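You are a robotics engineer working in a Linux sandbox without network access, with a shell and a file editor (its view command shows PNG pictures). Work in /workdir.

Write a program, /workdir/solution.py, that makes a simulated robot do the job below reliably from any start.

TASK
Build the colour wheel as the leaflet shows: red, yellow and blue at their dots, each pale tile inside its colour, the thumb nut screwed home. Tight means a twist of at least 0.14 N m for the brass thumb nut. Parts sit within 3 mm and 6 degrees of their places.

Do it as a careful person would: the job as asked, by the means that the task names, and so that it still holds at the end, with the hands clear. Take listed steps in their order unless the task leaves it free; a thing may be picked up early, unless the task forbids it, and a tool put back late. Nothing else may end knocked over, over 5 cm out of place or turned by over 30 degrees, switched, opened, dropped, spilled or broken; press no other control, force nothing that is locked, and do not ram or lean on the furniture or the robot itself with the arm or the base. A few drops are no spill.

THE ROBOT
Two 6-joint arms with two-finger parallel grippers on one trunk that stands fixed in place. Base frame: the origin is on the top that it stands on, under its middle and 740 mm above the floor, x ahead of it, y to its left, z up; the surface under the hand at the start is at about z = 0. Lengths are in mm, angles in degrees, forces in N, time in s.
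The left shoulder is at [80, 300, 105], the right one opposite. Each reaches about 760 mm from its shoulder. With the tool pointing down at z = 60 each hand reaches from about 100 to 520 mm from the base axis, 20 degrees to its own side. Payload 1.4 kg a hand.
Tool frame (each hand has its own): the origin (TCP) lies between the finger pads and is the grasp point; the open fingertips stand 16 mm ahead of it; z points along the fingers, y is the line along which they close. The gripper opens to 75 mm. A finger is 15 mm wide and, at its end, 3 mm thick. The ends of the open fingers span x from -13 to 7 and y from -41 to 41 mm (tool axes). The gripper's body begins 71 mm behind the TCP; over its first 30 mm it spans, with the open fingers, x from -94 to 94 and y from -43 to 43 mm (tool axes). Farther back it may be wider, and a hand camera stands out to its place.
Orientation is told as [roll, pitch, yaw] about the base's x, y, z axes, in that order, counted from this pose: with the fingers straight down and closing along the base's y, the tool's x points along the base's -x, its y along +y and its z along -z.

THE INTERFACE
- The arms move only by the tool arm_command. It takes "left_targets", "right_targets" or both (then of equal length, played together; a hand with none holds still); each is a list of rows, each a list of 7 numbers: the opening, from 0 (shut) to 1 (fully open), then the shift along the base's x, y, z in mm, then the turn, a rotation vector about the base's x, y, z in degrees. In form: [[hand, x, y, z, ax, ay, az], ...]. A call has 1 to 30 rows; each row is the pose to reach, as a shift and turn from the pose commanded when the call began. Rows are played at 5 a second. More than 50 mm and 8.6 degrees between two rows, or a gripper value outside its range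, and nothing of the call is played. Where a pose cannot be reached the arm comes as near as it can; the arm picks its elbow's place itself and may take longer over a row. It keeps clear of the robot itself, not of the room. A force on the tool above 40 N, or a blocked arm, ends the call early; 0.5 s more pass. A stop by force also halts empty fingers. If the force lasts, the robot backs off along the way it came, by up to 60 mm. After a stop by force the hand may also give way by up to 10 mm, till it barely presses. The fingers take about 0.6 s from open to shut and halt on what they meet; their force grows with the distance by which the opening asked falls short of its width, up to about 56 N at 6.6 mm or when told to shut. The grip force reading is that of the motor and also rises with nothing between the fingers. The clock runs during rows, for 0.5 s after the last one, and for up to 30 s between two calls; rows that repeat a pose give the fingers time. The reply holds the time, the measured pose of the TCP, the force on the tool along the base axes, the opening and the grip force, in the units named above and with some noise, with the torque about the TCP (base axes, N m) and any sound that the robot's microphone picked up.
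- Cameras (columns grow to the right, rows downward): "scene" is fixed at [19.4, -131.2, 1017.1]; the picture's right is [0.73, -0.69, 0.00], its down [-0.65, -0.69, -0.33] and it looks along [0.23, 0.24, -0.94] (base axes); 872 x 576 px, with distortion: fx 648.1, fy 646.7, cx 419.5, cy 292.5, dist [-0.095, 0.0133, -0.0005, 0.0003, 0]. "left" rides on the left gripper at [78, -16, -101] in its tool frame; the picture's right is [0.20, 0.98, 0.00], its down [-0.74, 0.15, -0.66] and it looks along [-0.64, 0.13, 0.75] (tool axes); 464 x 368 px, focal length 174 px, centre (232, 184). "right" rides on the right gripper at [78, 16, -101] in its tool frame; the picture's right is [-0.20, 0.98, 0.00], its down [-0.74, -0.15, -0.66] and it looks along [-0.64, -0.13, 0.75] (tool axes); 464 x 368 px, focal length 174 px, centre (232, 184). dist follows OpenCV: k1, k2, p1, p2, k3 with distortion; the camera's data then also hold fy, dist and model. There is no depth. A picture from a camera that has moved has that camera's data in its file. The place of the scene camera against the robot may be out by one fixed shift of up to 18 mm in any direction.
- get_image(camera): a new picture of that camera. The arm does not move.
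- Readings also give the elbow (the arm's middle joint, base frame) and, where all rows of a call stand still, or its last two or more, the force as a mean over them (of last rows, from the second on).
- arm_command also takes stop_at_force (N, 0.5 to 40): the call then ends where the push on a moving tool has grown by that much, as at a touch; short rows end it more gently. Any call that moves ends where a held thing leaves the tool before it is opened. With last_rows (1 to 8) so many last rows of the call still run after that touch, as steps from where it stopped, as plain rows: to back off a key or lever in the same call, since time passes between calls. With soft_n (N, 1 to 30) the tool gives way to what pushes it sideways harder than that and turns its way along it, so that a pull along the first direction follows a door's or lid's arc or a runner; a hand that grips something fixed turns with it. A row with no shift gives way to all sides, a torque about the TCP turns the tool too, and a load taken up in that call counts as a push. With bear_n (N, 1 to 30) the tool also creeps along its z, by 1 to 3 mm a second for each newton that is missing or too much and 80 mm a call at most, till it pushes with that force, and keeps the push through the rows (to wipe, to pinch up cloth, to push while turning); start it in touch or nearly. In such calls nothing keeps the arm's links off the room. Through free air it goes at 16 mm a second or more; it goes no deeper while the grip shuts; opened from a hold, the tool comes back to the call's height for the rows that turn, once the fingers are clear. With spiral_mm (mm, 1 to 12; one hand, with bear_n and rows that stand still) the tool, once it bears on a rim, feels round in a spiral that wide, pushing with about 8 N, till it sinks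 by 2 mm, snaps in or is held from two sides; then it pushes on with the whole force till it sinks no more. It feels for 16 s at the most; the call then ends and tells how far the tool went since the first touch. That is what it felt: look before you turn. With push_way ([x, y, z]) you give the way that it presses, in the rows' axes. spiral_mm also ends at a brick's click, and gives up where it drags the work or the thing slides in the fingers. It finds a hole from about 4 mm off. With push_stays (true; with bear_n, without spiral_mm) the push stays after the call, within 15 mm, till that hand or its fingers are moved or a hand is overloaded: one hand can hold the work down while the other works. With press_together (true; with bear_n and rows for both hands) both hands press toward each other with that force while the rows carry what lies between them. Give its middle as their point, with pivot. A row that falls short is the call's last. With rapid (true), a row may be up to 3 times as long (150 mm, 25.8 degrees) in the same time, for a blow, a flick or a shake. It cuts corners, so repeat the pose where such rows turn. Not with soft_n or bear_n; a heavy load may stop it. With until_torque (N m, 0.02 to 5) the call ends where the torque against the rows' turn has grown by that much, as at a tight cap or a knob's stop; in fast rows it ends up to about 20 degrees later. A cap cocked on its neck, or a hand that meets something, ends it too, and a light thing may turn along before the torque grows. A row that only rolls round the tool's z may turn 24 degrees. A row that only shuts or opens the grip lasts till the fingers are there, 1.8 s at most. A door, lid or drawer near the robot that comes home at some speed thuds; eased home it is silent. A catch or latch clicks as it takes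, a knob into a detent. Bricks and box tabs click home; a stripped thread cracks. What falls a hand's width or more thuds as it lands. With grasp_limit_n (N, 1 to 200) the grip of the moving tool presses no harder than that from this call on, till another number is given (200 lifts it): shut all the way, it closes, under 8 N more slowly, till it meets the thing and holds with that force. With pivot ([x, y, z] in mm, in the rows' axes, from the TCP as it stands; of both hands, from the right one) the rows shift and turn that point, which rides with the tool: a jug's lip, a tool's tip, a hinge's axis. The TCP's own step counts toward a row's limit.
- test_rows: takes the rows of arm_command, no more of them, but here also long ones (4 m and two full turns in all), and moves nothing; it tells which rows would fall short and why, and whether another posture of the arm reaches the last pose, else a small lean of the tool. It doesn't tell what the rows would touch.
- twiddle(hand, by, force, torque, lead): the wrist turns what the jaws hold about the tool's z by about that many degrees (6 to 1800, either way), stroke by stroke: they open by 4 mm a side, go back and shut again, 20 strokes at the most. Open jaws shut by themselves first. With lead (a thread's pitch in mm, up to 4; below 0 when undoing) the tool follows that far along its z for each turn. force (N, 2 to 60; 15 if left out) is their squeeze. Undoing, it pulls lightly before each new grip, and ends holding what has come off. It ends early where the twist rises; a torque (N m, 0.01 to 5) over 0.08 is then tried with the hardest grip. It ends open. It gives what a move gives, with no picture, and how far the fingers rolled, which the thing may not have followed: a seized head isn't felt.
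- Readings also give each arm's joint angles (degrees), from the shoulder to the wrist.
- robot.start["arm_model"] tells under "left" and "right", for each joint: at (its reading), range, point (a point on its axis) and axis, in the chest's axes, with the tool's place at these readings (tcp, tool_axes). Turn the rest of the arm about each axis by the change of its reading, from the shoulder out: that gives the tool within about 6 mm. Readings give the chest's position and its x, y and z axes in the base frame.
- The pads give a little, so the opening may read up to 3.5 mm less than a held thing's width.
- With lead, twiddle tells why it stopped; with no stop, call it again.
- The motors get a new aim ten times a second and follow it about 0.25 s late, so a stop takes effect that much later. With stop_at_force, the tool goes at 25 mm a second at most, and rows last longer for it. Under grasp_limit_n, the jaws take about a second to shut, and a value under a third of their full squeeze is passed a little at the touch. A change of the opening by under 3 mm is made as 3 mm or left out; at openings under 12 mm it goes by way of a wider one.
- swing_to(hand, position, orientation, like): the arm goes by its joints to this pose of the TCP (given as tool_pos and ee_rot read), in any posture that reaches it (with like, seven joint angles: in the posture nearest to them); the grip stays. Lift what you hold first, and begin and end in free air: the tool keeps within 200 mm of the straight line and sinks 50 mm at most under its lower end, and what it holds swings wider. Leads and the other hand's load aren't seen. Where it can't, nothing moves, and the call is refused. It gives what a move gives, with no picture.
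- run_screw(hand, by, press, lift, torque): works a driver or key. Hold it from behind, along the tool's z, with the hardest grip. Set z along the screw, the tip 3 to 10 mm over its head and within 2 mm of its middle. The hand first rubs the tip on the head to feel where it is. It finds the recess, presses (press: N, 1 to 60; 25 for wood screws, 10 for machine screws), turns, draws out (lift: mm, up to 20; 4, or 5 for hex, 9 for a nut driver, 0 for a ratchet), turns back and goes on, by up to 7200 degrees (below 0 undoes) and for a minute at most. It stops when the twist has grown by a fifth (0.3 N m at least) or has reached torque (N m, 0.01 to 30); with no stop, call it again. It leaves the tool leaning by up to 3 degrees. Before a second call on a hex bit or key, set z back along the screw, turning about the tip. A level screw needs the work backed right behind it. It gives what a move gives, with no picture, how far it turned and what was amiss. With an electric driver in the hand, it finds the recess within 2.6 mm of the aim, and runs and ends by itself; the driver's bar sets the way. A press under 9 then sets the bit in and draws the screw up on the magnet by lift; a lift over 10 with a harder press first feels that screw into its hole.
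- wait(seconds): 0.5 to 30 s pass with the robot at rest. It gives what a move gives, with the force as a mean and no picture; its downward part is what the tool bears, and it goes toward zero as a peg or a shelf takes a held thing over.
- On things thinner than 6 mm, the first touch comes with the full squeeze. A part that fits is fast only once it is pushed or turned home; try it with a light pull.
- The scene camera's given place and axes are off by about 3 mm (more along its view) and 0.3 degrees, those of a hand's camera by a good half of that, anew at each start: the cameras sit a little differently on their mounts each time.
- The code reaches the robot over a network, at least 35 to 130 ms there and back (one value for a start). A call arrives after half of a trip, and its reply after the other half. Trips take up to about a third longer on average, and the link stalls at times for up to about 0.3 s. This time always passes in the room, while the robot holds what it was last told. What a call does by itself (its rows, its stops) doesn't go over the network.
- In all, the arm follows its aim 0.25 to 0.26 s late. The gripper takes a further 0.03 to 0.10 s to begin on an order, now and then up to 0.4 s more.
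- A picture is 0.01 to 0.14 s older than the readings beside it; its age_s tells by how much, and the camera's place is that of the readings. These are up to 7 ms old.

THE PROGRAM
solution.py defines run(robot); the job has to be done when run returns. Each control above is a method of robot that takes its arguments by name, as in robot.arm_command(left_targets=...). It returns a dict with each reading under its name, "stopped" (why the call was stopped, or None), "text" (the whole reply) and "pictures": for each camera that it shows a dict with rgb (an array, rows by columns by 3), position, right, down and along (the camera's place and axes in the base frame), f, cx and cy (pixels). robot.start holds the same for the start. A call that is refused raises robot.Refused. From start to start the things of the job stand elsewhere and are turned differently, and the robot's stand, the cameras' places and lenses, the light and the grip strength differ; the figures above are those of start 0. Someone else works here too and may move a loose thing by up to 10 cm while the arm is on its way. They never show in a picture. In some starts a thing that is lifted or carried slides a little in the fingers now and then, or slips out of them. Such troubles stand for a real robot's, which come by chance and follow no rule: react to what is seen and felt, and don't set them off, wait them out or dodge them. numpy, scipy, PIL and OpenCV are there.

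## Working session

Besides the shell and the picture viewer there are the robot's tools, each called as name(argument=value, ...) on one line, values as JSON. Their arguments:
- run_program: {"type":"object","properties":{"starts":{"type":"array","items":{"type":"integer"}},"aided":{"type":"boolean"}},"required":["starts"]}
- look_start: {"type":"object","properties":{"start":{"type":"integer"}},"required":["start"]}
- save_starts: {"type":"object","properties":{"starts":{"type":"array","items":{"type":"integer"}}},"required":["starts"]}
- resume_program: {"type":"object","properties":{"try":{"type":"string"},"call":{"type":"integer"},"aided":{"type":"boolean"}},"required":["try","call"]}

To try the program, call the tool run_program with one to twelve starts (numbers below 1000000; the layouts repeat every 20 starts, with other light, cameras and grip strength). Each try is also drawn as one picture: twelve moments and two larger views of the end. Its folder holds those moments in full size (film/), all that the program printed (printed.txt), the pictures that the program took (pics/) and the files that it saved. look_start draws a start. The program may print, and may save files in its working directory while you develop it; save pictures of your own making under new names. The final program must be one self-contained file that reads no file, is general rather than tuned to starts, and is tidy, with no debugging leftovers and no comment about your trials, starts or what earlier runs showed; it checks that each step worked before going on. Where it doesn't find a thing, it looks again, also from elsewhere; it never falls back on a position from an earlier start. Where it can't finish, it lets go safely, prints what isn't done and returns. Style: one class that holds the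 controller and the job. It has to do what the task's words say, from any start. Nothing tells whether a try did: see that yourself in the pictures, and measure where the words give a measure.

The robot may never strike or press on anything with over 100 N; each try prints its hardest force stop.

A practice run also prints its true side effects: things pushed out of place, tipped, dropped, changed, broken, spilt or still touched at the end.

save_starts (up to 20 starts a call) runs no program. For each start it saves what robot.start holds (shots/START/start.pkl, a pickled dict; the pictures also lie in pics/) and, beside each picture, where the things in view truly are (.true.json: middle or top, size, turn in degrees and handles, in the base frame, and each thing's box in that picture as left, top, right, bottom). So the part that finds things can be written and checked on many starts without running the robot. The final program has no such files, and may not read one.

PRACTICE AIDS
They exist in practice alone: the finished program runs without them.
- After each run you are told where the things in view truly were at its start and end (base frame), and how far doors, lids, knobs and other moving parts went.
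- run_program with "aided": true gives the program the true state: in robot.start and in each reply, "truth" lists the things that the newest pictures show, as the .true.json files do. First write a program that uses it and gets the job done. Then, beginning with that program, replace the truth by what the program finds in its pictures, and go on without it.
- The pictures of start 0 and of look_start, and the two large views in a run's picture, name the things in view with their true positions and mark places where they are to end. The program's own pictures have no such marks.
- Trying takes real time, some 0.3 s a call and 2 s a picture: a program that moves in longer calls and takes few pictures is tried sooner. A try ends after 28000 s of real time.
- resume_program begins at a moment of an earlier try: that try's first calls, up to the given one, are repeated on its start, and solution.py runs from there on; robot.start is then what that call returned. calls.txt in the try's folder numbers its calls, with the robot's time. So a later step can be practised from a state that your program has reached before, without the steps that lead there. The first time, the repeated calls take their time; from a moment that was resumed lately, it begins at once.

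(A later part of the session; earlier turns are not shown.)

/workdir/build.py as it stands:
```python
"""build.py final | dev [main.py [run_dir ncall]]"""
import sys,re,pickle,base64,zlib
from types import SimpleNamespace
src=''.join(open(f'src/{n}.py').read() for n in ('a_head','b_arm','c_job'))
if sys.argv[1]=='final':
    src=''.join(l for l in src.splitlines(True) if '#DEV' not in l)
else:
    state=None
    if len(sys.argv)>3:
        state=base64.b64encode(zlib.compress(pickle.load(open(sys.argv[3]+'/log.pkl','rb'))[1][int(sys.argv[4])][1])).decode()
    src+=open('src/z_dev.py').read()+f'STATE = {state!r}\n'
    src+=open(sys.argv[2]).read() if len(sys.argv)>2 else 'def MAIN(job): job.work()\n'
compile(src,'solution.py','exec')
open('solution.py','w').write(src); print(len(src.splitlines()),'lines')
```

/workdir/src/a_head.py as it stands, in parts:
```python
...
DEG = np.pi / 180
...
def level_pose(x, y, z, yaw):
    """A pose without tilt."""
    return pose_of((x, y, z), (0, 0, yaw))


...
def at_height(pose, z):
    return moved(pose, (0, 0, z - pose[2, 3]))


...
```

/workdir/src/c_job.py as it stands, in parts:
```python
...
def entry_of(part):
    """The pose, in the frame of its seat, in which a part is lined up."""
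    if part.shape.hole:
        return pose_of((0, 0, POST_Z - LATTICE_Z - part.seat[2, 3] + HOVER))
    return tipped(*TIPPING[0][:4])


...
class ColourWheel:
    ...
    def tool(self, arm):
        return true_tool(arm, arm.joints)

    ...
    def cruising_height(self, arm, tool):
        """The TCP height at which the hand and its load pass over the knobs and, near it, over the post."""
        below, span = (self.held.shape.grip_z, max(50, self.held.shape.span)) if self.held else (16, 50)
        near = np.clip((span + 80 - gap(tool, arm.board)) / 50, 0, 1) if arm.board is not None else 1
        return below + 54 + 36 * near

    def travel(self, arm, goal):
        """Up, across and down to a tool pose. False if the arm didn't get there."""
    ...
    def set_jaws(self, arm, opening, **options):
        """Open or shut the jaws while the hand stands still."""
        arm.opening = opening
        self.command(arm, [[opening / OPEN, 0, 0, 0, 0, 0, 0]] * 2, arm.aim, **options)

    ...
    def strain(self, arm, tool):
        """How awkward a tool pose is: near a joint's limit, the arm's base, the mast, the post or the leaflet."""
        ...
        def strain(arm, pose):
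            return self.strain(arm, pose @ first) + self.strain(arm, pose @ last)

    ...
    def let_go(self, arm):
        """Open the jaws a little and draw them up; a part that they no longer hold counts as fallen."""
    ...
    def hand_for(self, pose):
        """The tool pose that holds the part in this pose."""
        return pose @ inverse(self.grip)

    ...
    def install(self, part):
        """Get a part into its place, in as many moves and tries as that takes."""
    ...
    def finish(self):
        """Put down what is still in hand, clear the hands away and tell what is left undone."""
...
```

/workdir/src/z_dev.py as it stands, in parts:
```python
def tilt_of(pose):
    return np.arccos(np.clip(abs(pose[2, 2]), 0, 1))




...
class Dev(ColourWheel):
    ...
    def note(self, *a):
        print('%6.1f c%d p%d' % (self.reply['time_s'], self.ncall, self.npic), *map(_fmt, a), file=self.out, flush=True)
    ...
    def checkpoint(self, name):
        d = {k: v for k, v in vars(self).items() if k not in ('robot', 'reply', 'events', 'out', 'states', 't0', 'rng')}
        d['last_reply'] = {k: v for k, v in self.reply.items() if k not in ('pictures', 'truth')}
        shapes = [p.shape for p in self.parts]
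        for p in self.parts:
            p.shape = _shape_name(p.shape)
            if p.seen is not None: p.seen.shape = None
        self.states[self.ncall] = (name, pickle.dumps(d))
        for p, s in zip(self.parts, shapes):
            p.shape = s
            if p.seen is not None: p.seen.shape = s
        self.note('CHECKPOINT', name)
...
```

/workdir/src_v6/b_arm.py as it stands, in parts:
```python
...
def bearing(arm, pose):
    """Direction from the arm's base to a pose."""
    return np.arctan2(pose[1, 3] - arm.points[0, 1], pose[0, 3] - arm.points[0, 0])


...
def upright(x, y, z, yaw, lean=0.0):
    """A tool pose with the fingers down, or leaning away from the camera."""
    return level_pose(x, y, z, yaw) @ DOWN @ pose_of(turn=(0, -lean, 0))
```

View /workdir/runs/030_start3001/film.png

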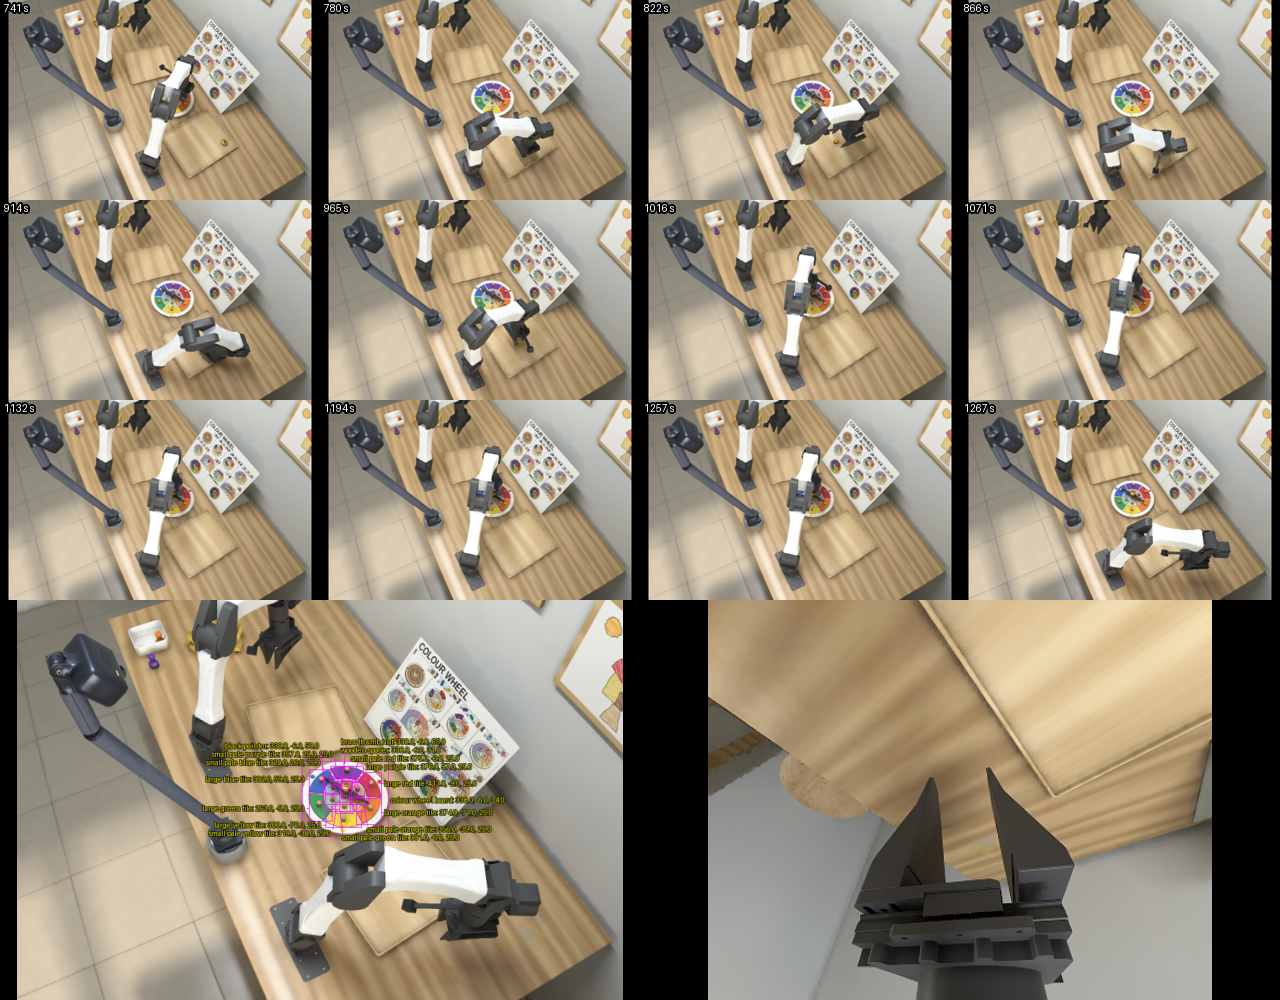

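```bash
cd /workdir && cat > tmp/g4.py <<'EOF'
class Again(Exception): pass
def nut_truth(job):
    T = job.robot.truth or []
    T = T.get('things', []) if isinstance(T, dict) else T
    return next((t for t in T if 'nut' in t['name']), None)
def MAIN(job, rounds=ROUNDS, seed=SEED):
    nut = job.nut; real = job.insert; rng = np.random.default_rng(seed); done = [0]
    def insert(arm, target):
        job.note('ARRIVED', str(nut_truth(job)))
        if done[0] >= rounds or nut_truth(job)['tilt'] > 20: return real(arm, target)
        done[0] += 1
        here = job.tool(arm); goal = job.hand_for(target @ entry_of(nut))
        x, y = np.mean([xy for xy in job.homes if arm.sign * (xy[1] - arm.board[1, 3]) > 0], axis=0)
        start = np.array([x, y]) + rng.uniform(-60, 60, 2)
        share = rng.uniform(0, 1) ** POWER
        xy = start + share * (goal[:2, 3] - start)
        heading = bearing(arm, level_pose(*xy, 0, 0))
        for _ in range(50):
            pose = upright(*xy, 0, heading + rng.uniform(-1, 1), rng.uniform(0, LEAN) * DEG)
            pose = at_height(pose, job.cruising_height(arm, pose) + rng.uniform(0, 15))
            if job.strain(arm, pose) < 3: break
        job.travel(arm, pose)
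        job.note('DROP', done[0], pose[:3, 3], tilt_of(pose) / DEG)
        job.set_jaws(arm, 45); job.set_jaws(arm, 0); job.let_go(arm)
        job.checkpoint('dropped')
        raise Again
    job.insert = insert
    while True:
        try:
            job.install(nut); break
        except Again: nut.failures = []; nut.misses = []
    job.note('INSTALLED', str(nut_truth(job)))
    job.tight = False
    job.finish()
EOF
(echo "ROUNDS, SEED, POWER, LEAN = 6, 1, 2.5, 60"; cat tmp/g4.py) > tmp/m.py; python3 build.py dev tmp/m.py runs/019_start3001 328
```

```text
1645 lines
```

resume_program(try="019_start3001", call=328, aided=true)

```text
start 3001: the program ran to its end; ended at 770 s after 15 calls; force stops 0; side effects: none; picture: runs/031_start3001/film.png
truly, at the start (base frame, mm): colour wheel board middle [339.0, -5.0, 34.0], turned -91.0 degrees; large red tile middle [333.0, -225.0, 18.0], turned -77.0 degrees; large orange tile middle [442.0, 314.0, 18.0], turned -111.0 degrees; large yellow tile middle [264.0, 343.0, 18.0], turned 71.0 degrees; large green tile middle [235.0, -233.0, 18.0], turned -91.0 degrees; large blue tile middle [349.0, 325.0, 18.0], turned -85.0 degrees; large purple tile middle [433.0, -216.0, 18.0], turned 101.0 degrees; small pale red tile middle [238.0, 226.0, 18.0], turned -69.0 degrees; small pale orange tile middle [312.0, -321.0, 18.0], turned 10.0 degrees; small pale yellow tile middle [382.0, -313.0, 18.0], turned -165.0 degrees; small pale green tile middle [370.0, 208.0, 18.0], turned -119.0 degrees; small pale blue tile middle [242.0, -328.0, 18.0], turned -15.0 degrees; small pale purple tile middle [305.0, 214.0, 18.0], turned 61.0 degrees; wooden spacer middle [437.0, 192.0, 16.0], turned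 -99.0 degrees; black pointer middle [303.0, -380.0, 11.0], turned -85.0 degrees; brass thumb nut middle [447.0, -346.0, 11.0], turned 95.0 degrees
truly, at the end (base frame, mm): colour wheel board middle [339.0, -5.0, 34.0], turned -91.0 degrees; large red tile middle [413.0, -8.0, 25.0], turned -91.0 degrees; large orange tile middle [374.0, -71.0, 25.0], turned -152.0 degrees; large yellow tile middle [300.0, -69.0, 25.0], turned 149.0 degrees; large green tile middle [264.0, -4.0, 25.0], turned 88.0 degrees; large blue tile middle [303.0, 60.0, 25.0], turned 28.0 degrees; large purple tile middle [377.0, 58.0, 25.0], turned -32.0 degrees; small pale red tile middle [376.0, -6.0, 25.0], turned -91.0 degrees; small pale orange tile middle [357.0, -38.0, 25.0], turned -150.0 degrees; small pale yellow tile middle [319.0, -37.0, 25.0], turned 149.0 degrees; small pale green tile middle [301.0, -5.0, 25.0], turned 89.0 degrees; small pale blue tile middle [321.0, 27.0, 25.0], turned 28.0 degrees; small pale purple tile middle [358.0, 26.0, 25.0], turned -32.0 degrees; wooden spacer middle [339.0, -5.0, 31.0], turned -104.0 degrees; black pointer middle [338.0, -6.0, 50.0], turned -152.0 degrees; brass thumb nut middle [364.0, -199.0, 11.0], turned -124.0 degrees
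The thumb nut isn't in the fingers.
", line 1636, in insert
    job.checkpoint('dropped')
    ~~~~~~~~~~~~~~^^^^^^^^^^^
  File "solution.py", line 1596, in checkpoint
    self.states[self.ncall] = (name, pickle.dumps(d))
                                     ~~~~~~~~~~~~^^^
AttributeError: Can't get local object 'MAIN.<locals>.insert'

time 770.2 placed 14
```

```bash
cd /workdir && sed -i "s/'states', 't0', 'rng')}/'states', 't0', 'rng', 'insert')}/" src/z_dev.py && python3 build.py dev tmp/m.py runs/019_start3001 328
```

```text
1645 lines
```

resume_program(try="019_start3001", call=328, aided=true)

```text
start 3001: the program ran to its end; ended at 1773 s after 461 calls; force stops 0; side effects: none; picture: runs/032_start3001/film.png
truly, at the start (base frame, mm): colour wheel board middle [339.0, -5.0, 34.0], turned -91.0 degrees; large red tile middle [333.0, -225.0, 18.0], turned -77.0 degrees; large orange tile middle [442.0, 314.0, 18.0], turned -111.0 degrees; large yellow tile middle [264.0, 343.0, 18.0], turned 71.0 degrees; large green tile middle [235.0, -233.0, 18.0], turned -91.0 degrees; large blue tile middle [349.0, 325.0, 18.0], turned -85.0 degrees; large purple tile middle [433.0, -216.0, 18.0], turned 101.0 degrees; small pale red tile middle [238.0, 226.0, 18.0], turned -69.0 degrees; small pale orange tile middle [312.0, -321.0, 18.0], turned 10.0 degrees; small pale yellow tile middle [382.0, -313.0, 18.0], turned -165.0 degrees; small pale green tile middle [370.0, 208.0, 18.0], turned -119.0 degrees; small pale blue tile middle [242.0, -328.0, 18.0], turned -15.0 degrees; small pale purple tile middle [305.0, 214.0, 18.0], turned 61.0 degrees; wooden spacer middle [437.0, 192.0, 16.0], turned -99.0 degrees; black pointer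 middle [303.0, -380.0, 11.0], turned -85.0 degrees; brass thumb nut middle [447.0, -346.0, 11.0], turned 95.0 degrees
truly, at the end (base frame, mm): colour wheel board middle [339.0, -5.0, 34.0], turned -92.0 degrees; large red tile middle [414.0, -8.0, 25.0], turned -92.0 degrees; large orange tile middle [375.0, -70.0, 25.0], turned -152.0 degrees; large yellow tile middle [300.0, -69.0, 25.0], turned 148.0 degrees; large green tile middle [264.0, -2.0, 25.0], turned 88.0 degrees; large blue tile middle [304.0, 61.0, 25.0], turned 28.0 degrees; large purple tile middle [379.0, 58.0, 25.0], turned -32.0 degrees; small pale red tile middle [376.0, -5.0, 25.0], turned -92.0 degrees; small pale orange tile middle [357.0, -38.0, 25.0], turned -151.0 degrees; small pale yellow tile middle [319.0, -36.0, 25.0], turned 148.0 degrees; small pale green tile middle [302.0, -4.0, 25.0], turned 88.0 degrees; small pale blue tile middle [322.0, 28.0, 25.0], turned 28.0 degrees; small pale purple tile middle [359.0, 27.0, 25.0], turned -33.0 degrees; wooden spacer middle [339.0, -4.0, 31.0], turned -105.0 degrees; black pointer middle [339.0, -5.0, 50.0], turned -152.0 degrees; brass thumb nut middle [339.0, -5.0, 72.0], turned 15.0 degrees
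The thumb nut isn't in the fingers.
The thumb nut isn't in the fingers.
The thumb nut isn't in the fingers.
The thumb nut isn't in the fingers.
The thumb nut isn't in the fingers.
The thumb nut needs another try.
The thumb nut isn't in the fingers.
The thumb nut needs another try.
The thumb nut isn't in the fingers.
The thumb nut isn't in the fingers.
The thumb nut needs another try.
The thumb nut needs another try.
Not done: the thumb nut isn't tight
time 1772.6 placed 15
```

```bash
cd /workdir && cat > tmp/nl.sh <<'EOF'
#!/bin/bash
# nl.sh run : the nut's story
grep -v "ease miss\|nut turned\| board \|lineup\| grip \|posture?" runs/$1/notes.txt | sed -e "s/'name': 'brass thumb nut', //" | cut -c1-200
EOF
chmod +x tmp/nl.sh; tmp/nl.sh 032_start3001
```

```text
 740.8 c328 p114 PLAN thumb nut right cost 0.33 yaw 90.00 lean 0.00 relay False [337.77 -4.57]
 749.2 c331 p115 refit 0.82 74 [3.76 -3.54 -1.05] z 3.01 tilt 0.52 [41.35 0.79 0.44 0.00] 0.02
 752.8 c333 p116 refit 0.83 76 [-0.48 1.67 -0.79] z 2.22 tilt 0.29 [41.59 0.86 0.26 0.00] 0.74
 759.8 c336 p116 shut 26.60 touched True z 2.06 seen 2.22 off [0.09 -0.20 0.61]
 761.4 c338 p117 ARRIVED {'centre': [444.0, -346.0, 32.0], 'size': [28.0, 28.0, 14.0], 'yaw': 96.0, 'tilt': 1, 'foot_top_z': [25.0, 39.0]}
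 764.9 c339 p117 DROP 1 [335.15 -240.94 79.35] 18.71
 767.5 c341 p117 LOST thumb nut 0.00 [339.91 -235.32 61.05]
 770.6 c343 p117 CHECKPOINT dropped
 770.6 c343 p117 SEARCH thumb nut
 774.0 c345 p118   saw thumb nut 0.71 [343.26 -198.02 3.30] 0.00 [42.08 0.73 0.60 0.00] 0.36 
 788.2 c351 p121 EXAMINED OVERTURNED [346.02 -197.40 1.55] true dz 0.7 tilt 180 at [348.0, -196.0, 11.0] yaw -99.0
 788.2 c351 p121 PLAN to turn right OVERTURNED 0.08 [303.71 -296.88] -30.00
 796.2 c353 p122 refit 0.74 113 [1.60 2.72 0.04] z 1.57 tilt 4.05 [41.68 0.78 0.41 0.00] 0.00
 799.9 c355 p123 refit 0.71 112 [0.00 1.81 -1.72] z -0.27 tilt 1.31 [41.68 0.78 0.41 0.00] 0.00
 806.9 c358 p123 shut 26.60 touched True z 2.63 seen -0.27 off [0.03 0.50 -0.19]
 817.1 c364 p124 PLAN turn right OVERTURNED 0.20 -60.28
 826.4 c367 p125 refit 0.88 107 [-2.50 -4.80 -0.64] z 1.57 tilt 0.33 [41.68 0.78 0.41 0.00] 0.00
 830.2 c369 p126 refit 0.83 105 [-0.53 0.59 0.61] z 2.17 tilt 0.40 [41.68 0.78 0.41 0.00] 0.00
 837.2 c372 p126 shut 26.50 touched True z 2.71 seen 2.17 off [-0.28 -1.01 0.21]
 849.2 c378 p127 PLAN turn right ON_EDGE 0.19 -60.28
 853.4 c380 p128 refit 0.90 83 [1.56 6.63 -0.48] z 1.70 tilt 0.73 [41.68 0.78 0.41 0.00] 0.00
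 859.8 c383 p129 refit 0.96 104 [-0.49 0.59 -0.62] z 1.08 tilt 1.10 [41.68 0.78 0.41 0.00] 0.00
 866.9 c386 p129 shut 26.70 touched True z 2.56 seen 1.08 off [0.77 -0.23 1.63]
 879.0 c392 p130 PLAN thumb nut right cost 0.31 yaw 150.00 lean 0.00 relay False [337.77 -4.57]
 886.5 c394 p131 refit 0.66 70 [-5.90 -4.82 1.36] z 2.44 tilt 0.11 [42.06 0.82 0.36 0.00] 0.15
 892.9 c397 p132 refit 0.68 76 [-1.72 0.78 -0.68] z 1.75 tilt 0.51 [42.53 0.84 0.28 0.00] 0.51
 899.9 c400 p132 shut 26.70 touched True z 3.12 seen 1.75 off [-0.16 0.33 -0.38]
 901.5 c402 p133 ARRIVED {'centre': [298.0, -290.0, 36.0], 'size': [28.0, 28.0, 14.0], 'yaw': 156.0, 'tilt': 1, 'foot_top_z': [28.0, 43.0]}
 907.9 c403 p133 DROP 2 [365.35 -239.99 81.07] 45.21
 910.3 c405 p133 LOST thumb nut 0.00 [376.20 -246.91 68.39]
 913.1 c407 p133 CHECKPOINT dropped
 913.1 c407 p133 SEARCH thumb nut
 916.8 c409 p134   saw thumb nut 0.73 [401.21 -279.94 2.45] -0.00 [41.50 0.78 0.42 0.00] 0.00 
 928.9 c415 p137 EXAMINED OVERTURNED [403.43 -280.52 3.91] true dz 1.5 tilt 180 at [406.0, -278.0, 11.0] yaw 77.0
 928.9 c415 p137 PLAN to turn right OVERTURNED 0.09 [303.71 -296.88] -30.00
 937.9 c417 p138 refit 0.77 113 [1.77 3.28 -4.98] z -1.12 tilt 0.75 [41.61 0.77 0.43 0.00] 0.03
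 941.8 c419 p139 refit 0.72 112 [-0.54 0.14 1.13] z 0.00 tilt 1.03 [41.61 0.77 0.43 0.00] 0.03
 948.8 c422 p139 shut 26.00 touched True z 1.95 seen 0.00 off [0.12 -1.19 -0.39]
 959.7 c428 p140 PLAN turn right OVERTURNED 0.20 -59.93
 968.3 c431 p141 refit 0.90 107 [-2.35 -4.51 -1.04] z 1.31 tilt 0.35 [41.61 0.77 0.43 0.00] 0.03
 972.1 c433 p142 refit 0.87 106 [-1.03 0.99 0.86] z 2.17 tilt 0.33 [41.61 0.77 0.43 0.00] 0.03
 979.1 c436 p142 shut 26.20 touched True z 2.61 seen 2.17 off [-0.43 -0.07 0.41]
 991.2 c442 p143 PLAN turn right ON_EDGE 0.19 -59.93
 995.2 c444 p144 refit 0.92 99 [1.51 3.20 -1.31] z 0.86 tilt 0.72 [41.61 0.77 0.43 0.00] 0.03
 999.0 c446 p145 refit 0.85 104 [0.05 1.56 0.38] z 1.24 tilt 0.81 [41.61 0.77 0.43 0.00] 0.03
1006.3 c449 p145 shut 26.30 touched True z 2.56 seen 1.24 off [0.26 -0.49 1.35]
1018.1 c455 p146 PLAN thumb nut right cost 0.31 yaw 150.00 lean 0.00 relay False [337.77 -4.57]
1025.8 c457 p147 refit 0.72 71 [-2.42 -7.51 1.52] z 2.76 tilt 0.34 [41.95 0.80 0.35 0.00] 0.07
1032.2 c460 p148 refit 0.75 76 [-1.33 0.83 -1.19] z 1.58 tilt 0.55 [41.60 0.84 0.29 0.00] 0.48
1039.2 c463 p148 shut 26.50 touched True z 2.74 seen 1.58 off [-0.37 0.61 0.02]
1040.8 c465 p149 ARRIVED {'centre': [299.0, -294.0, 37.0], 'size': [28.0, 28.0, 14.0], 'yaw': 12.0, 'tilt': 1, 'foot_top_z': [30.0, 44.0]}
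1045.6 c466 p149 DROP 3 [314.55 -249.23 79.05] 8.04
1048.0 c468 p149 LOST thumb nut 0.00 [314.63 -249.38 59.43]
1050.8 c470 p149 CHECKPOINT dropped
1050.8 c470 p149 SEARCH thumb nut
1053.2 c472 p150   saw thumb nut 0.86 [319.69 -248.10 3.51] 0.00 [42.26 0.77 0.50 0.00] 0.01 
1067.0 c478 p153 EXAMINED NUT [319.45 -246.72 2.96] true dz 0.5 tilt 0 at [323.0, -246.0, 11.0] yaw -75.0
1067.0 c478 p153 PLAN thumb nut right cost 3.91 yaw -75.00 lean 0.00 relay True [180.00 20.00]
1074.5 c480 p154 refit 0.81 74 [1.32 -0.52 -0.28] z 2.69 tilt 4.19 [43.16 0.74 0.64 0.00] 0.25
1078.4 c482 p155 refit 0.80 75 [0.47 1.53 -0.56] z 2.03 tilt 2.38 [42.08 0.75 0.52 0.00] 0.10
1085.4 c485 p155 shut 26.70 touched True z 1.46 seen 2.03 off [0.04 0.05 0.21]
1097.4 c491 p156 PLAN thumb nut right cost 0.32 yaw 90.00 lean 0.00 relay False [337.77 -4.57]
1104.5 c493 p157 refit 0.72 74 [0.56 -0.44 1.65] z 3.81 tilt 0.61 [41.45 0.81 0.37 0.00] 0.15
1108.3 c495 p158 refit 0.67 76 [0.10 -0.34 0.78] z 4.60 tilt 0.40 [40.89 0.86 0.25 0.00] 0.84
1115.2 c498 p158 shut 26.20 touched True z 4.25 seen 4.60 off [-0.07 0.93 0.92]
1116.9 c500 p159 ARRIVED {'centre': [182.0, 15.0, 31.0], 'size': [28.0, 28.0, 14.0], 'yaw': -14.0, 'tilt': 1, 'foot_top_z': [24.0, 38.0]}
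1125.9 c502 p159 DROP 4 [317.79 -169.03 87.71] 29.11
1128.3 c504 p159 LOST thumb nut 0.00 [323.57 -168.62 69.51]
1131.1 c506 p159 CHECKPOINT dropped
1131.1 c506 p159 SEARCH thumb nut
1133.9 c508 p160   saw thumb nut 0.70 [358.70 -205.95 3.19] -0.00 [40.15 0.76 0.52 0.00] 0.11 
1148.3 c514 p163 EXAMINED OVERTURNED [360.22 -207.75 8.21] true dz 0.8 tilt 180 at [363.0, -204.0, 11.0] yaw -138.0
1148.3 c514 p163 PLAN to turn right OVERTURNED 0.09 [303.71 -296.88] -30.00
1156.1 c516 p164 refit 0.74 113 [1.60 5.12 -7.23] z 1.00 tilt 2.13 [39.45 0.78 0.49 0.00] 0.10
1160.0 c518 p165 refit 0.64 111 [-0.16 0.75 -0.18] z 0.81 tilt 0.56 [39.45 0.78 0.49 0.00] 0.10
1167.0 c521 p165 shut 26.70 touched True z 2.69 seen 0.81 off [0.75 1.06 1.42]
1177.9 c527 p166 PLAN turn right OVERTURNED 0.20 -60.00
1187.3 c530 p167 refit 0.88 108 [-2.53 -4.73 -0.86] z 1.61 tilt 0.34 [39.45 0.78 0.49 0.00] 0.10
1191.0 c532 p168 refit 0.89 106 [-0.51 0.58 0.01] z 1.62 tilt 0.56 [39.45 0.78 0.49 0.00] 0.10
1198.0 c535 p168 shut 26.20 touched True z 2.71 seen 1.62 off [1.52 -0.75 -0.30]
1210.1 c541 p169 PLAN turn right ON_EDGE 0.19 -60.00
1214.1 c543 p170 refit 0.88 104 [2.73 1.04 -0.09] z 1.53 tilt 0.69 [39.45 0.78 0.49 0.00] 0.10
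1217.6 c545 p171 refit 0.89 104 [-0.52 0.88 -0.91] z 0.62 tilt 0.94 [39.45 0.78 0.49 0.00] 0.10
1224.8 c548 p171 shut 26.20 touched True z 2.58 seen 0.62 off [0.39 0.12 0.94]
1236.8 c554 p172 PLAN thumb nut right cost 0.31 yaw 150.00 lean 0.00 relay False [337.77 -4.57]
1244.2 c556 p173 refit 0.67 75 [-2.00 -0.72 1.02] z 1.64 tilt 0.28 [42.06 0.80 0.39 0.00] 0.04
1248.0 c558 p174 refit 0.64 76 [-1.76 0.61 -0.42] z 1.22 tilt 0.37 [41.71 0.85 0.32 0.00] 0.59
1254.9 c561 p174 shut 26.20 touched True z 3.11 seen 1.22 off [-0.59 1.47 -0.48]
1256.5 c563 p175 ARRIVED {'centre': [300.0, -294.0, 36.0], 'size': [28.0, 28.0, 14.0], 'yaw': -135.0, 'tilt': 0, 'foot_top_z': [29.0, 43.0]}
1261.7 c564 p175 DROP 5 [378.17 -212.61 87.55] 9.64
1264.1 c566 p175 LOST thumb nut 0.00 [381.54 -213.50 68.88]
1266.9 c568 p175 CHECKPOINT dropped
1266.9 c568 p175 SEARCH thumb nut
1269.5 c570 p176   saw thumb nut 0.75 [401.60 -209.50 2.89] -0.00 [40.74 0.77 0.41 0.00] 0.04 
1283.4 c576 p179 EXAMINED NUT [403.40 -208.83 1.51] true dz 1.1 tilt 180 at [407.0, -208.0, 11.0] yaw 80.0
1283.4 c576 p179 PLAN thumb nut right cost 3.92 yaw 105.00 lean 0.00 relay True [180.00 20.00]
1291.8 c578 p180 refit 0.75 75 [3.02 1.04 -4.25] z -2.67 tilt 0.90 [39.65 0.90 0.24 0.00] 1.82
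1295.7 c580 p181 refit 0.67 76 [-0.84 0.41 -0.62] z -3.31 tilt 1.70 [37.72 0.91 0.16 0.00] 2.46
1302.7 c583 p181 shut 26.70 touched True z 2.01 seen -3.31 off [1.19 -0.59 -0.88]
1317.7 c590 p182 PLAN thumb nut right cost 0.32 yaw -90.00 lean 0.00 relay False [337.77 -4.57]
1325.4 c592 p183 refit 0.64 75 [-0.93 2.03 -2.04] z -0.41 tilt 0.13 [41.60 0.85 0.24 0.00] 0.63
1329.2 c594 p184 refit 0.61 75 [0.17 0.23 -1.31] z -1.72 tilt 0.22 [36.84 0.92 0.14 0.00] 2.75
1336.2 c597 p184 shut 26.30 touched True z 3.65 seen -1.72 off [-0.31 -0.09 0.51]
1337.8 c599 p185 ARRIVED {'centre': [184.0, 17.0, 29.0], 'size': [28.0, 28.0, 14.0], 'yaw': -41.0, 'tilt': 179, 'foot_top_z': [22.0, 36.0]}
1361.4 c608 p188 SLIPPED thumb nut 12.00 [1.59 1.01 10.15 0.51 -0.91 -0.15]
1374.6 c613 p189 SLIPPED thumb nut 12.00 [2.20 -0.97 9.84 0.01 -1.26 -0.22]
1376.0 c614 p189 PUT BACK thumb nut
1390.1 c619 p189 PLAN thumb nut right cost 0.32 yaw 120.00 lean 0.00 relay False [338.40 -4.70]
1397.1 c621 p190 refit 0.58 74 [2.49 -4.13 -0.55] z 2.66 tilt 0.30 [42.25 0.78 0.48 0.00] 0.00
1400.9 c623 p191 refit 0.63 76 [-0.37 0.64 -3.75] z -1.09 tilt 0.36 [40.46 0.86 0.27 0.00] 0.91
1407.8 c626 p191 shut 26.30 touched True z 2.18 seen -1.09 off [-0.05 0.00 0.70]
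1409.7 c627 p191 STOPPED stopped in row 5 (right hand): the held thing left the tool; the commanded pose is now the measured one
1409.7 c628 p192 LOST thumb nut 0.00 [178.39 18.47 25.61]
1412.7 c630 p192 SEARCH thumb nut
1422.4 c633 p193   saw thumb nut 0.85 [181.85 14.80 2.93] 0.00 [42.49 0.75 0.58 0.00] 0.14 
1436.7 c639 p196 EXAMINED OVERTURNED [183.25 12.05 0.92] true dz -2.9 tilt 180 at [180.0, 15.0, 7.0] yaw -46.0
1436.7 c639 p196 PLAN to turn left OVERTURNED 0.08 [314.60 260.74] 60.00
1443.0 c641 p197 refit 0.84 112 [-0.56 -1.13 1.72] z 2.73 tilt 1.65 [41.76 0.76 0.44 0.00] 0.07
1446.7 c643 p198 refit 0.82 112 [-0.19 0.44 -0.37] z 2.35 tilt 0.56 [41.76 0.76 0.44 0.00] 0.07
1453.7 c646 p198 shut 26.20 touched True z 1.99 seen 2.35 off [0.14 -1.68 1.03]
1465.6 c652 p199 PLAN turn left OVERTURNED 0.19 60.16
1475.7 c655 p200 refit 0.82 107 [-0.95 2.29 1.05] z 3.92 tilt 0.14 [41.76 0.76 0.44 0.00] 0.07
1479.2 c657 p201 refit 0.84 105 [-1.10 -0.71 0.12] z 4.04 tilt 0.20 [41.76 0.76 0.44 0.00] 0.07
1486.2 c660 p201 shut 26.20 touched True z 3.93 seen 4.04 off [1.15 0.01 0.48]
1497.8 c666 p202 PLAN turn left ON_EDGE 0.18 60.16
1502.1 c668 p203 refit 0.89 104 [-0.27 2.53 -0.76] z 3.28 tilt 0.35 [41.76 0.76 0.44 0.00] 0.07
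1505.7 c670 p204 refit 0.84 104 [-0.81 -0.31 -1.29] z 1.99 tilt 0.82 [41.76 0.76 0.44 0.00] 0.07
1512.8 c673 p204 shut 26.20 touched True z 3.69 seen 1.99 off [0.24 -0.86 1.90]
1524.3 c679 p205 PLAN thumb nut left cost 0.37 yaw -150.00 lean 0.00 relay False [342.24 -6.42]
1532.6 c682 p206 refit 0.83 75 [-3.14 -5.26 1.31] z 3.30 tilt 0.43 [43.38 0.72 0.66 0.00] 0.45
1536.2 c684 p207 refit 0.84 75 [-1.45 -0.19 0.01] z 3.31 tilt 0.31 [41.74 0.71 0.55 0.00] 0.54
1543.1 c687 p207 shut 26.00 touched True z 3.55 seen 3.31 off [-0.57 0.19 1.96]
1544.8 c689 p208 ARRIVED {'centre': [309.0, 256.0, 35.0], 'size': [28.0, 28.0, 14.0], 'yaw': -76.0, 'tilt': 1, 'foot_top_z': [28.0, 42.0]}
1550.2 c690 p208 DROP 6 [345.00 146.84 86.76] 36.78
1552.8 c692 p208 LOST thumb nut 0.00 [355.10 146.86 70.84]
1555.7 c694 p208 CHECKPOINT dropped
1555.7 c694 p208 SEARCH thumb nut
1558.9 c696 p209   saw thumb nut 0.51 [367.30 115.02 2.28] -0.00 [37.03 0.82 0.55 0.00] 0.57 
1572.6 c702 p212 EXAMINED ON_EDGE [367.89 115.35 -1.82] true dz 6.7 tilt 121 at [365.0, 117.0, 15.0] yaw 19.0
1572.6 c702 p212 PLAN to turn left ON_EDGE 0.10 [314.60 260.74] 80.00
1578.9 c704 p213 refit 0.57 104 [2.61 -1.34 8.42] z 6.63 tilt 24.61 [40.54 0.76 0.61 0.00] 0.09
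1582.4 c706 p214 refit 0.46 104 [-0.20 0.05 1.36] z 7.78 tilt 27.02 [40.54 0.76 0.61 0.00] 0.09
1589.6 c709 p214 shut 0.00 touched True z 17.67 seen 6.63 off [-0.33 0.49 0.79]
1589.6 c709 p214 LOST thumb nut 0.00 [365.42 113.53 17.67]
1592.4 c711 p214 SEARCH thumb nut
1596.5 c713 p215   fallen? NUT 0.78 0.86 [363.59 133.07 -0.04] [-5.36 1.55 0.01] 0.46
1596.5 c713 p215   fallen? NUT 0.71 0.71 [362.90 135.83 4.79] [4.02 0.17 -0.06] 0.40
1596.5 c713 p215   fallen? NUT 0.63 0.63 [361.41 136.50 9.98] [5.63 1.53 -0.26] 0.46
1596.5 c713 p215   fallen? ON_EDGE 0.59 0.59 [361.44 133.98 -0.42] [-14.11 -3.62 -150.68] 0.92
1596.5 c713 p215   fallen? ON_EDGE 0.56 0.56 [360.88 135.55 3.14] [-14.02 -0.05 -178.92] 0.81
1596.5 c713 p215   fallen? ON_EDGE 0.50 0.50 [357.53 137.71 19.10] [1.94 7.44 -24.98] 1.27
1596.5 c713 p215   fallen? OVERTURNED 0.80 0.80 [365.58 134.06 -2.44] [-1.60 0.74 -0.01] 0.49
1596.5 c713 p215   fallen? OVERTURNED 0.80 0.80 [365.24 134.01 -0.85] [-1.85 0.53 -0.01] 0.48
1596.5 c713 p215   fallen? OVERTURNED 0.59 0.59 [362.93 136.04 11.65] [4.95 -1.80 -0.04] 0.49
1614.7 c719 p218 EXAMINED OVERTURNED [365.14 134.37 -1.21] true None
1614.7 c719 p218 PLAN to turn left OVERTURNED 0.09 [314.60 260.74] -90.00
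1621.1 c721 p219 refit 0.71 112 [1.29 1.13 -0.45] z -1.63 tilt 5.03 [42.48 0.73 0.54 0.00] 0.35
1624.7 c723 p220 refit 0.79 112 [-0.46 -0.63 0.44] z -1.26 tilt 4.01 [42.48 0.73 0.54 0.00] 0.35
1627.7 c724 p220 BLOCKED 12.48
1627.7 c724 p220 PLAN to turn left OVERTURNED 0.09 [314.60 260.74] 30.00
1635.8 c727 p221 refit 0.76 112 [-0.77 -3.08 1.47] z 0.01 tilt 1.12 [42.48 0.73 0.54 0.00] 0.35
1639.5 c729 p222 refit 0.65 113 [-0.41 3.60 4.51] z 4.47 tilt 1.09 [42.48 0.73 0.54 0.00] 0.35
1642.5 c731 p223 refit 0.73 113 [0.33 -0.40 -1.60] z 2.87 tilt 2.61 [42.48 0.73 0.54 0.00] 0.35
1652.3 c735 p223 shut 26.70 touched True z -0.02 seen 2.87 off [0.19 -0.49 1.15]
1663.3 c741 p224 PLAN turn left OVERTURNED 0.19 60.13
1672.6 c744 p225 refit 0.85 107 [-1.25 1.73 0.37] z 3.75 tilt 0.07 [42.48 0.73 0.54 0.00] 0.35
1676.1 c746 p226 refit 0.88 106 [-0.05 0.08 0.13] z 3.88 tilt 0.20 [42.48 0.73 0.54 0.00] 0.35
1683.1 c749 p226 shut 26.00 touched True z 3.95 seen 3.88 off [0.80 -0.16 0.59]
1694.9 c755 p227 PLAN turn left ON_EDGE 0.18 60.13
1698.9 c757 p228 refit 0.87 93 [0.45 -4.46 -0.80] z 3.08 tilt 0.52 [42.48 0.73 0.54 0.00] 0.35
1702.7 c759 p229 refit 0.83 104 [-0.91 -0.24 -1.06] z 2.02 tilt 0.72 [42.48 0.73 0.54 0.00] 0.35
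1709.9 c762 p229 shut 26.00 touched True z 3.66 seen 2.02 off [0.29 -0.91 1.70]
1721.3 c768 p230 PLAN thumb nut left cost 0.37 yaw -150.00 lean 0.00 relay False [342.24 -6.42]
1729.2 c771 p231 refit 0.73 71 [-5.13 2.70 0.29] z 2.31 tilt 0.49 [43.12 0.71 0.70 0.00] 0.55
1735.6 c774 p232 refit 0.87 75 [-0.76 -0.35 0.95] z 3.26 tilt 0.36 [42.69 0.72 0.54 0.00] 0.45
1742.6 c777 p232 shut 26.00 touched True z 3.61 seen 3.26 off [-0.29 -0.49 2.03]
1744.2 c779 p233 ARRIVED {'centre': [309.0, 257.0, 37.0], 'size': [28.0, 28.0, 14.0], 'yaw': -135.0, 'tilt': 1, 'foot_top_z': [30.0, 44.0]}
1764.8 c786 p235 SLIPPED thumb nut 12.00 [-0.88 -0.29 7.50 0.05 0.15 0.29]
1767.6 c788 p235 INSTALLED {'centre': [338.0, -7.0, 83.0], 'size': [28.0, 28.0, 14.0], 'yaw': 15.0, 'tilt': 0, 'foot_top_z': [76.0, 90.0]}
1772.6 c789 p235 END real 978.05
```

```bash
cd /workdir && grep " grip \|EXAMINED\|PLAN" runs/032_start3001/notes.txt | cut -c1-210 | sed -e 's/change.*at \[\(.*\)\] loose/at [\1] loose/' | head -80; python3 tmp/crop.py 032_start3001 181 182 184 185 186 187 188 189 156 158 159 212 213 214 215 220
```

```text
 740.8 c328 p114 PLAN thumb nut right cost 0.33 yaw 90.00 lean 0.00 relay False [337.77 -4.57]
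 761.4 c338 p117 grip 0.91 47 at [-0.92 -0.42 18.56] loose 0.89 [-1.93 -0.49 20.17] [-0.52 0.76 0.02] true dz 1.9 tilt 1 at [444.0, -346.0, 32.0] yaw 96.0
 788.2 c351 p121 EXAMINED OVERTURNED [346.02 -197.40 1.55] true dz 0.7 tilt 180 at [348.0, -196.0, 11.0] yaw -99.0
 788.2 c351 p121 PLAN to turn right OVERTURNED 0.08 [303.71 -296.88] -30.00
 808.5 c360 p124 grip 0.65 74 at [1.65 -0.50 18.27] loose 0.62 [0.27 -0.76 20.24] [-0.41 -0.76 -0.02] true dz 1.7 tilt 179 at [347.0, -197.0, 35.0] yaw -99.0
 817.1 c364 p124 PLAN turn right OVERTURNED 0.20 -60.28
 838.8 c374 p127 grip 0.87 71 at [-3.67 -0.51 18.43] loose 0.89 [-3.92 -0.59 19.17] [0.09 1.12 2.13] true dz 0.8 tilt 179 at [304.0, -296.0, 37.0] yaw -129.0
 849.2 c378 p127 PLAN turn right ON_EDGE 0.19 -60.28
 868.5 c388 p130 grip 0.89 63 at [-6.16 -0.03 21.92] loose 0.92 [-6.14 -0.04 21.47] [-0.03 -1.09 -0.68] true dz 7.8 tilt 90 at [309.0, -292.0, 44.0] yaw -147.0
 879.0 c392 p130 PLAN thumb nut right cost 0.31 yaw 150.00 lean 0.00 relay False [337.77 -4.57]
 901.5 c402 p133 grip 0.88 50 at [0.96 -0.58 19.56] loose 0.88 [0.05 -0.70 21.10] [-0.54 0.82 -0.06] true dz 1.1 tilt 1 at [298.0, -290.0, 36.0] yaw 156.0
 928.9 c415 p137 EXAMINED OVERTURNED [403.43 -280.52 3.91] true dz 1.5 tilt 180 at [406.0, -278.0, 11.0] yaw 77.0
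 928.9 c415 p137 PLAN to turn right OVERTURNED 0.09 [303.71 -296.88] -30.00
 950.4 c424 p140 grip 0.59 73 at [1.35 -0.23 18.40] loose 0.60 [2.05 -0.17 17.92] [-0.09 2.77 -0.00] true dz 1.7 tilt 179 at [405.0, -278.0, 34.0] yaw 77.0
 959.7 c428 p140 PLAN turn right OVERTURNED 0.20 -59.93
 980.7 c438 p143 grip 0.87 71 at [-3.25 -0.53 18.31] loose 0.88 [-3.57 -0.59 19.07] [0.10 0.81 2.37] true dz 1.3 tilt 179 at [306.0, -295.0, 36.0] yaw 47.0
 991.2 c442 p143 PLAN turn right ON_EDGE 0.19 -59.93
1007.9 c451 p146 grip 0.92 63 at [-5.73 -0.04 22.47] loose 0.89 [-6.54 -0.04 23.37] [-0.05 -1.08 0.03] true dz 5.9 tilt 90 at [307.0, -291.0, 43.0] yaw 32.0
1018.1 c455 p146 PLAN thumb nut right cost 0.31 yaw 150.00 lean 0.00 relay False [337.77 -4.57]
1040.8 c465 p149 grip 0.84 49 at [0.53 -0.57 19.15] loose 0.86 [-0.62 -0.69 20.86] [-0.47 0.16 0.01] true dz 1.8 tilt 1 at [299.0, -294.0, 37.0] yaw 12.0
1067.0 c478 p153 EXAMINED NUT [319.45 -246.72 2.96] true dz 0.5 tilt 0 at [323.0, -246.0, 11.0] yaw -75.0
1067.0 c478 p153 PLAN thumb nut right cost 3.91 yaw -75.00 lean 0.00 relay True [180.00 20.00]
1087.0 c487 p156 grip 0.70 47 at [0.74 -0.37 18.85] loose 0.77 [-0.79 -0.46 20.20] [-0.15 -3.47 0.03] true dz 2.4 tilt 1 at [320.0, -246.0, 36.0] yaw -75.0
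1097.4 c491 p156 PLAN thumb nut right cost 0.32 yaw 90.00 lean 0.00 relay False [337.77 -4.57]
1116.9 c500 p159 grip 0.79 47 at [0.61 -0.48 18.19] loose 0.83 [-0.26 -0.55 19.35] [-0.35 -0.13 0.00] true dz -4.5 tilt 1 at [182.0, 15.0, 31.0] yaw -14.0
1148.3 c514 p163 EXAMINED OVERTURNED [360.22 -207.75 8.21] true dz 0.8 tilt 180 at [363.0, -204.0, 11.0] yaw -138.0
1148.3 c514 p163 PLAN to turn right OVERTURNED 0.09 [303.71 -296.88] -30.00
1168.6 c523 p166 grip 0.59 74 at [0.66 -0.40 16.71] loose 0.65 [-0.28 -0.64 18.24] [-0.07 0.30 -0.01] true dz 1.5 tilt 179 at [360.0, -205.0, 36.0] yaw -138.0
1177.9 c527 p166 PLAN turn right OVERTURNED 0.20 -60.00
1199.6 c537 p169 grip 0.87 70 at [-4.82 -0.44 17.93] loose 0.86 [-5.49 -0.57 19.15] [0.06 0.58 1.48] true dz 1.3 tilt 180 at [306.0, -296.0, 36.0] yaw -167.0
1210.1 c541 p169 PLAN turn right ON_EDGE 0.19 -60.00
1226.4 c550 p172 grip 0.90 63 at [-6.44 -0.00 22.75] loose 0.86 [-7.35 -0.01 23.67] [-0.01 -1.17 -0.39] true dz 5.4 tilt 90 at [304.0, -294.0, 42.0] yaw -151.0
1236.8 c554 p172 PLAN thumb nut right cost 0.31 yaw 150.00 lean 0.00 relay False [337.77 -4.57]
1256.5 c563 p175 grip 0.76 50 at [-0.11 -0.73 19.62] loose 0.84 [-1.33 -0.75 21.43] [-0.70 0.01 -0.03] true dz 0.9 tilt 0 at [300.0, -294.0, 36.0] yaw -135.0
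1283.4 c576 p179 EXAMINED NUT [403.40 -208.83 1.51] true dz 1.1 tilt 180 at [407.0, -208.0, 11.0] yaw 80.0
1283.4 c576 p179 PLAN thumb nut right cost 3.92 yaw 105.00 lean 0.00 relay True [180.00 20.00]
1304.3 c585 p182 grip 0.37 49 at [3.66 -0.01 19.97] loose 0.58 [0.70 -0.48 25.45] [-0.64 -0.10 -0.03] true dz 1.9 tilt 179 at [404.0, -210.0, 33.0] yaw 80.0
1317.7 c590 p182 PLAN thumb nut right cost 0.32 yaw -90.00 lean 0.00 relay False [337.77 -4.57]
1337.8 c599 p185 grip 0.46 48 at [3.07 -0.27 18.61] loose 0.65 [0.99 -0.64 22.25] [-0.35 0.29 0.00] true dz -4.1 tilt 179 at [184.0, 17.0, 29.0] yaw -41.0
1345.9 c602 p186 grip 0.47 47 at [3.32 -0.02 18.63] loose 0.67 [-0.74 -0.32 21.94] [-0.34 -16.61 -0.03] true dz 1.1 tilt 179 at [336.0, -7.0, 100.0] yaw 108.0
1349.2 c604 p187 grip 0.46 48 at [3.69 -0.23 18.66] loose 0.72 [0.21 -0.22 21.23] [-0.11 -14.43 0.00] true dz 1.5 tilt 179 at [341.0, -9.0, 81.0] yaw 108.0
1352.2 c606 p188 grip 0.42 48 at [4.93 -0.88 18.44] loose 0.60 [0.17 -0.16 22.07] [-0.01 -13.25 -0.01] true dz 1.0 tilt 179 at [340.0, -8.0, 81.0] yaw 107.0
1365.4 c611 p189 grip 0.44 48 at [3.89 -0.35 18.64] loose 0.62 [0.21 -0.08 21.75] [-0.02 -13.82 -0.02] true dz 0.6 tilt 179 at [340.0, -7.0, 82.0] yaw 108.0
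1390.1 c619 p189 PLAN thumb nut right cost 0.32 yaw 120.00 lean 0.00 relay False [338.40 -4.70]
1436.7 c639 p196 EXAMINED OVERTURNED [183.25 12.05 0.92] true dz -2.9 tilt 180 at [180.0, 15.0, 7.0] yaw -46.0
1436.7 c639 p196 PLAN to turn left OVERTURNED 0.08 [314.60 260.74] 60.00
1455.3 c648 p199 grip 0.68 71 at [-1.27 -0.48 16.91] loose 0.65 [-0.90 -0.45 16.36] [-0.64 0.13 -0.09] true dz -1.4 tilt 179 at [179.0, 18.0, 27.0] yaw -46.0
1465.6 c652 p199 PLAN turn left OVERTURNED 0.19 60.16
1487.8 c662 p202 grip 0.83 63 at [-5.66 -0.49 17.30] loose 0.83 [-5.05 -0.28 17.28] [-0.27 3.13 -6.00] true dz 0.8 tilt 179 at [314.0, 262.0, 34.0] yaw 14.0
1497.8 c666 p202 PLAN turn left ON_EDGE 0.18 60.16
1514.5 c675 p205 grip 0.89 62 at [-6.50 -0.00 21.98] loose 0.87 [-6.97 -0.05 22.55] [-0.06 -0.56 0.43] true dz 7.3 tilt 90 at [308.0, 259.0, 41.0] yaw -32.0
1524.3 c679 p205 PLAN thumb nut left cost 0.37 yaw -150.00 lean 0.00 relay False [342.24 -6.42]
1544.8 c689 p208 grip 0.89 44 at [-0.21 -0.66 17.15] loose 0.98 [-2.50 -0.32 19.67] [-0.30 -2.42 0.00] true dz 0.4 tilt 1 at [309.0, 256.0, 35.0] yaw -76.0
1572.6 c702 p212 EXAMINED ON_EDGE [367.89 115.35 -1.82] true dz 6.7 tilt 121 at [365.0, 117.0, 15.0] yaw 19.0
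1572.6 c702 p212 PLAN to turn left ON_EDGE 0.10 [314.60 260.74] 80.00
1614.7 c719 p218 EXAMINED OVERTURNED [365.14 134.37 -1.21] true None
1614.7 c719 p218 PLAN to turn left OVERTURNED 0.09 [314.60 260.74] -90.00
1627.7 c724 p220 PLAN to turn left OVERTURNED 0.09 [314.60 260.74] 30.00
1653.9 c737 p224 grip 0.84 73 at [-2.73 -0.68 16.75] loose 0.85 [-1.82 -0.74 15.67] [-0.57 0.61 0.03] true dz 0.1 tilt 179 at [360.0, 136.0, 30.0] yaw 74.0
1663.3 c741 p224 PLAN turn left OVERTURNED 0.19 60.13
1684.7 c751 p227 grip 0.80 69 at [-4.18 -0.62 17.51] loose 0.83 [-4.23 -0.38 18.29] [-0.17 2.41 -3.90] true dz -0.4 tilt 179 at [314.0, 261.0, 35.0] yaw 104.0
1694.9 c755 p227 PLAN turn left ON_EDGE 0.18 60.13
1711.5 c764 p230 grip 0.90 62 at [-6.67 -0.00 22.13] loose 0.87 [-6.67 -0.01 21.53] [-0.02 -1.35 0.54] true dz 4.0 tilt 90 at [316.0, 257.0, 41.0] yaw 146.0
1721.3 c768 p230 PLAN thumb nut left cost 0.37 yaw -150.00 lean 0.00 relay False [342.24 -6.42]
1744.2 c779 p233 grip 0.84 45 at [0.47 -0.64 17.13] loose 0.96 [-2.12 -0.28 20.05] [-0.19 -2.69 -0.01] true dz 0.3 tilt 1 at [309.0, 257.0, 37.0] yaw -135.0
1752.0 c782 p234 grip 0.87 45 at [0.93 -0.60 17.06] loose 0.87 [0.27 -0.33 18.44] [-0.22 1.23 -0.01] true dz -0.2 tilt 1 at [340.0, -3.0, 99.0] yaw 15.0
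1755.4 c784 p235 grip 0.84 45 at [0.96 -0.60 16.98] loose 0.89 [0.99 -0.43 17.54] [-0.25 1.62 -0.01] true dz 0.3 tilt 0 at [338.0, -7.0, 83.0] yaw 15.0
```

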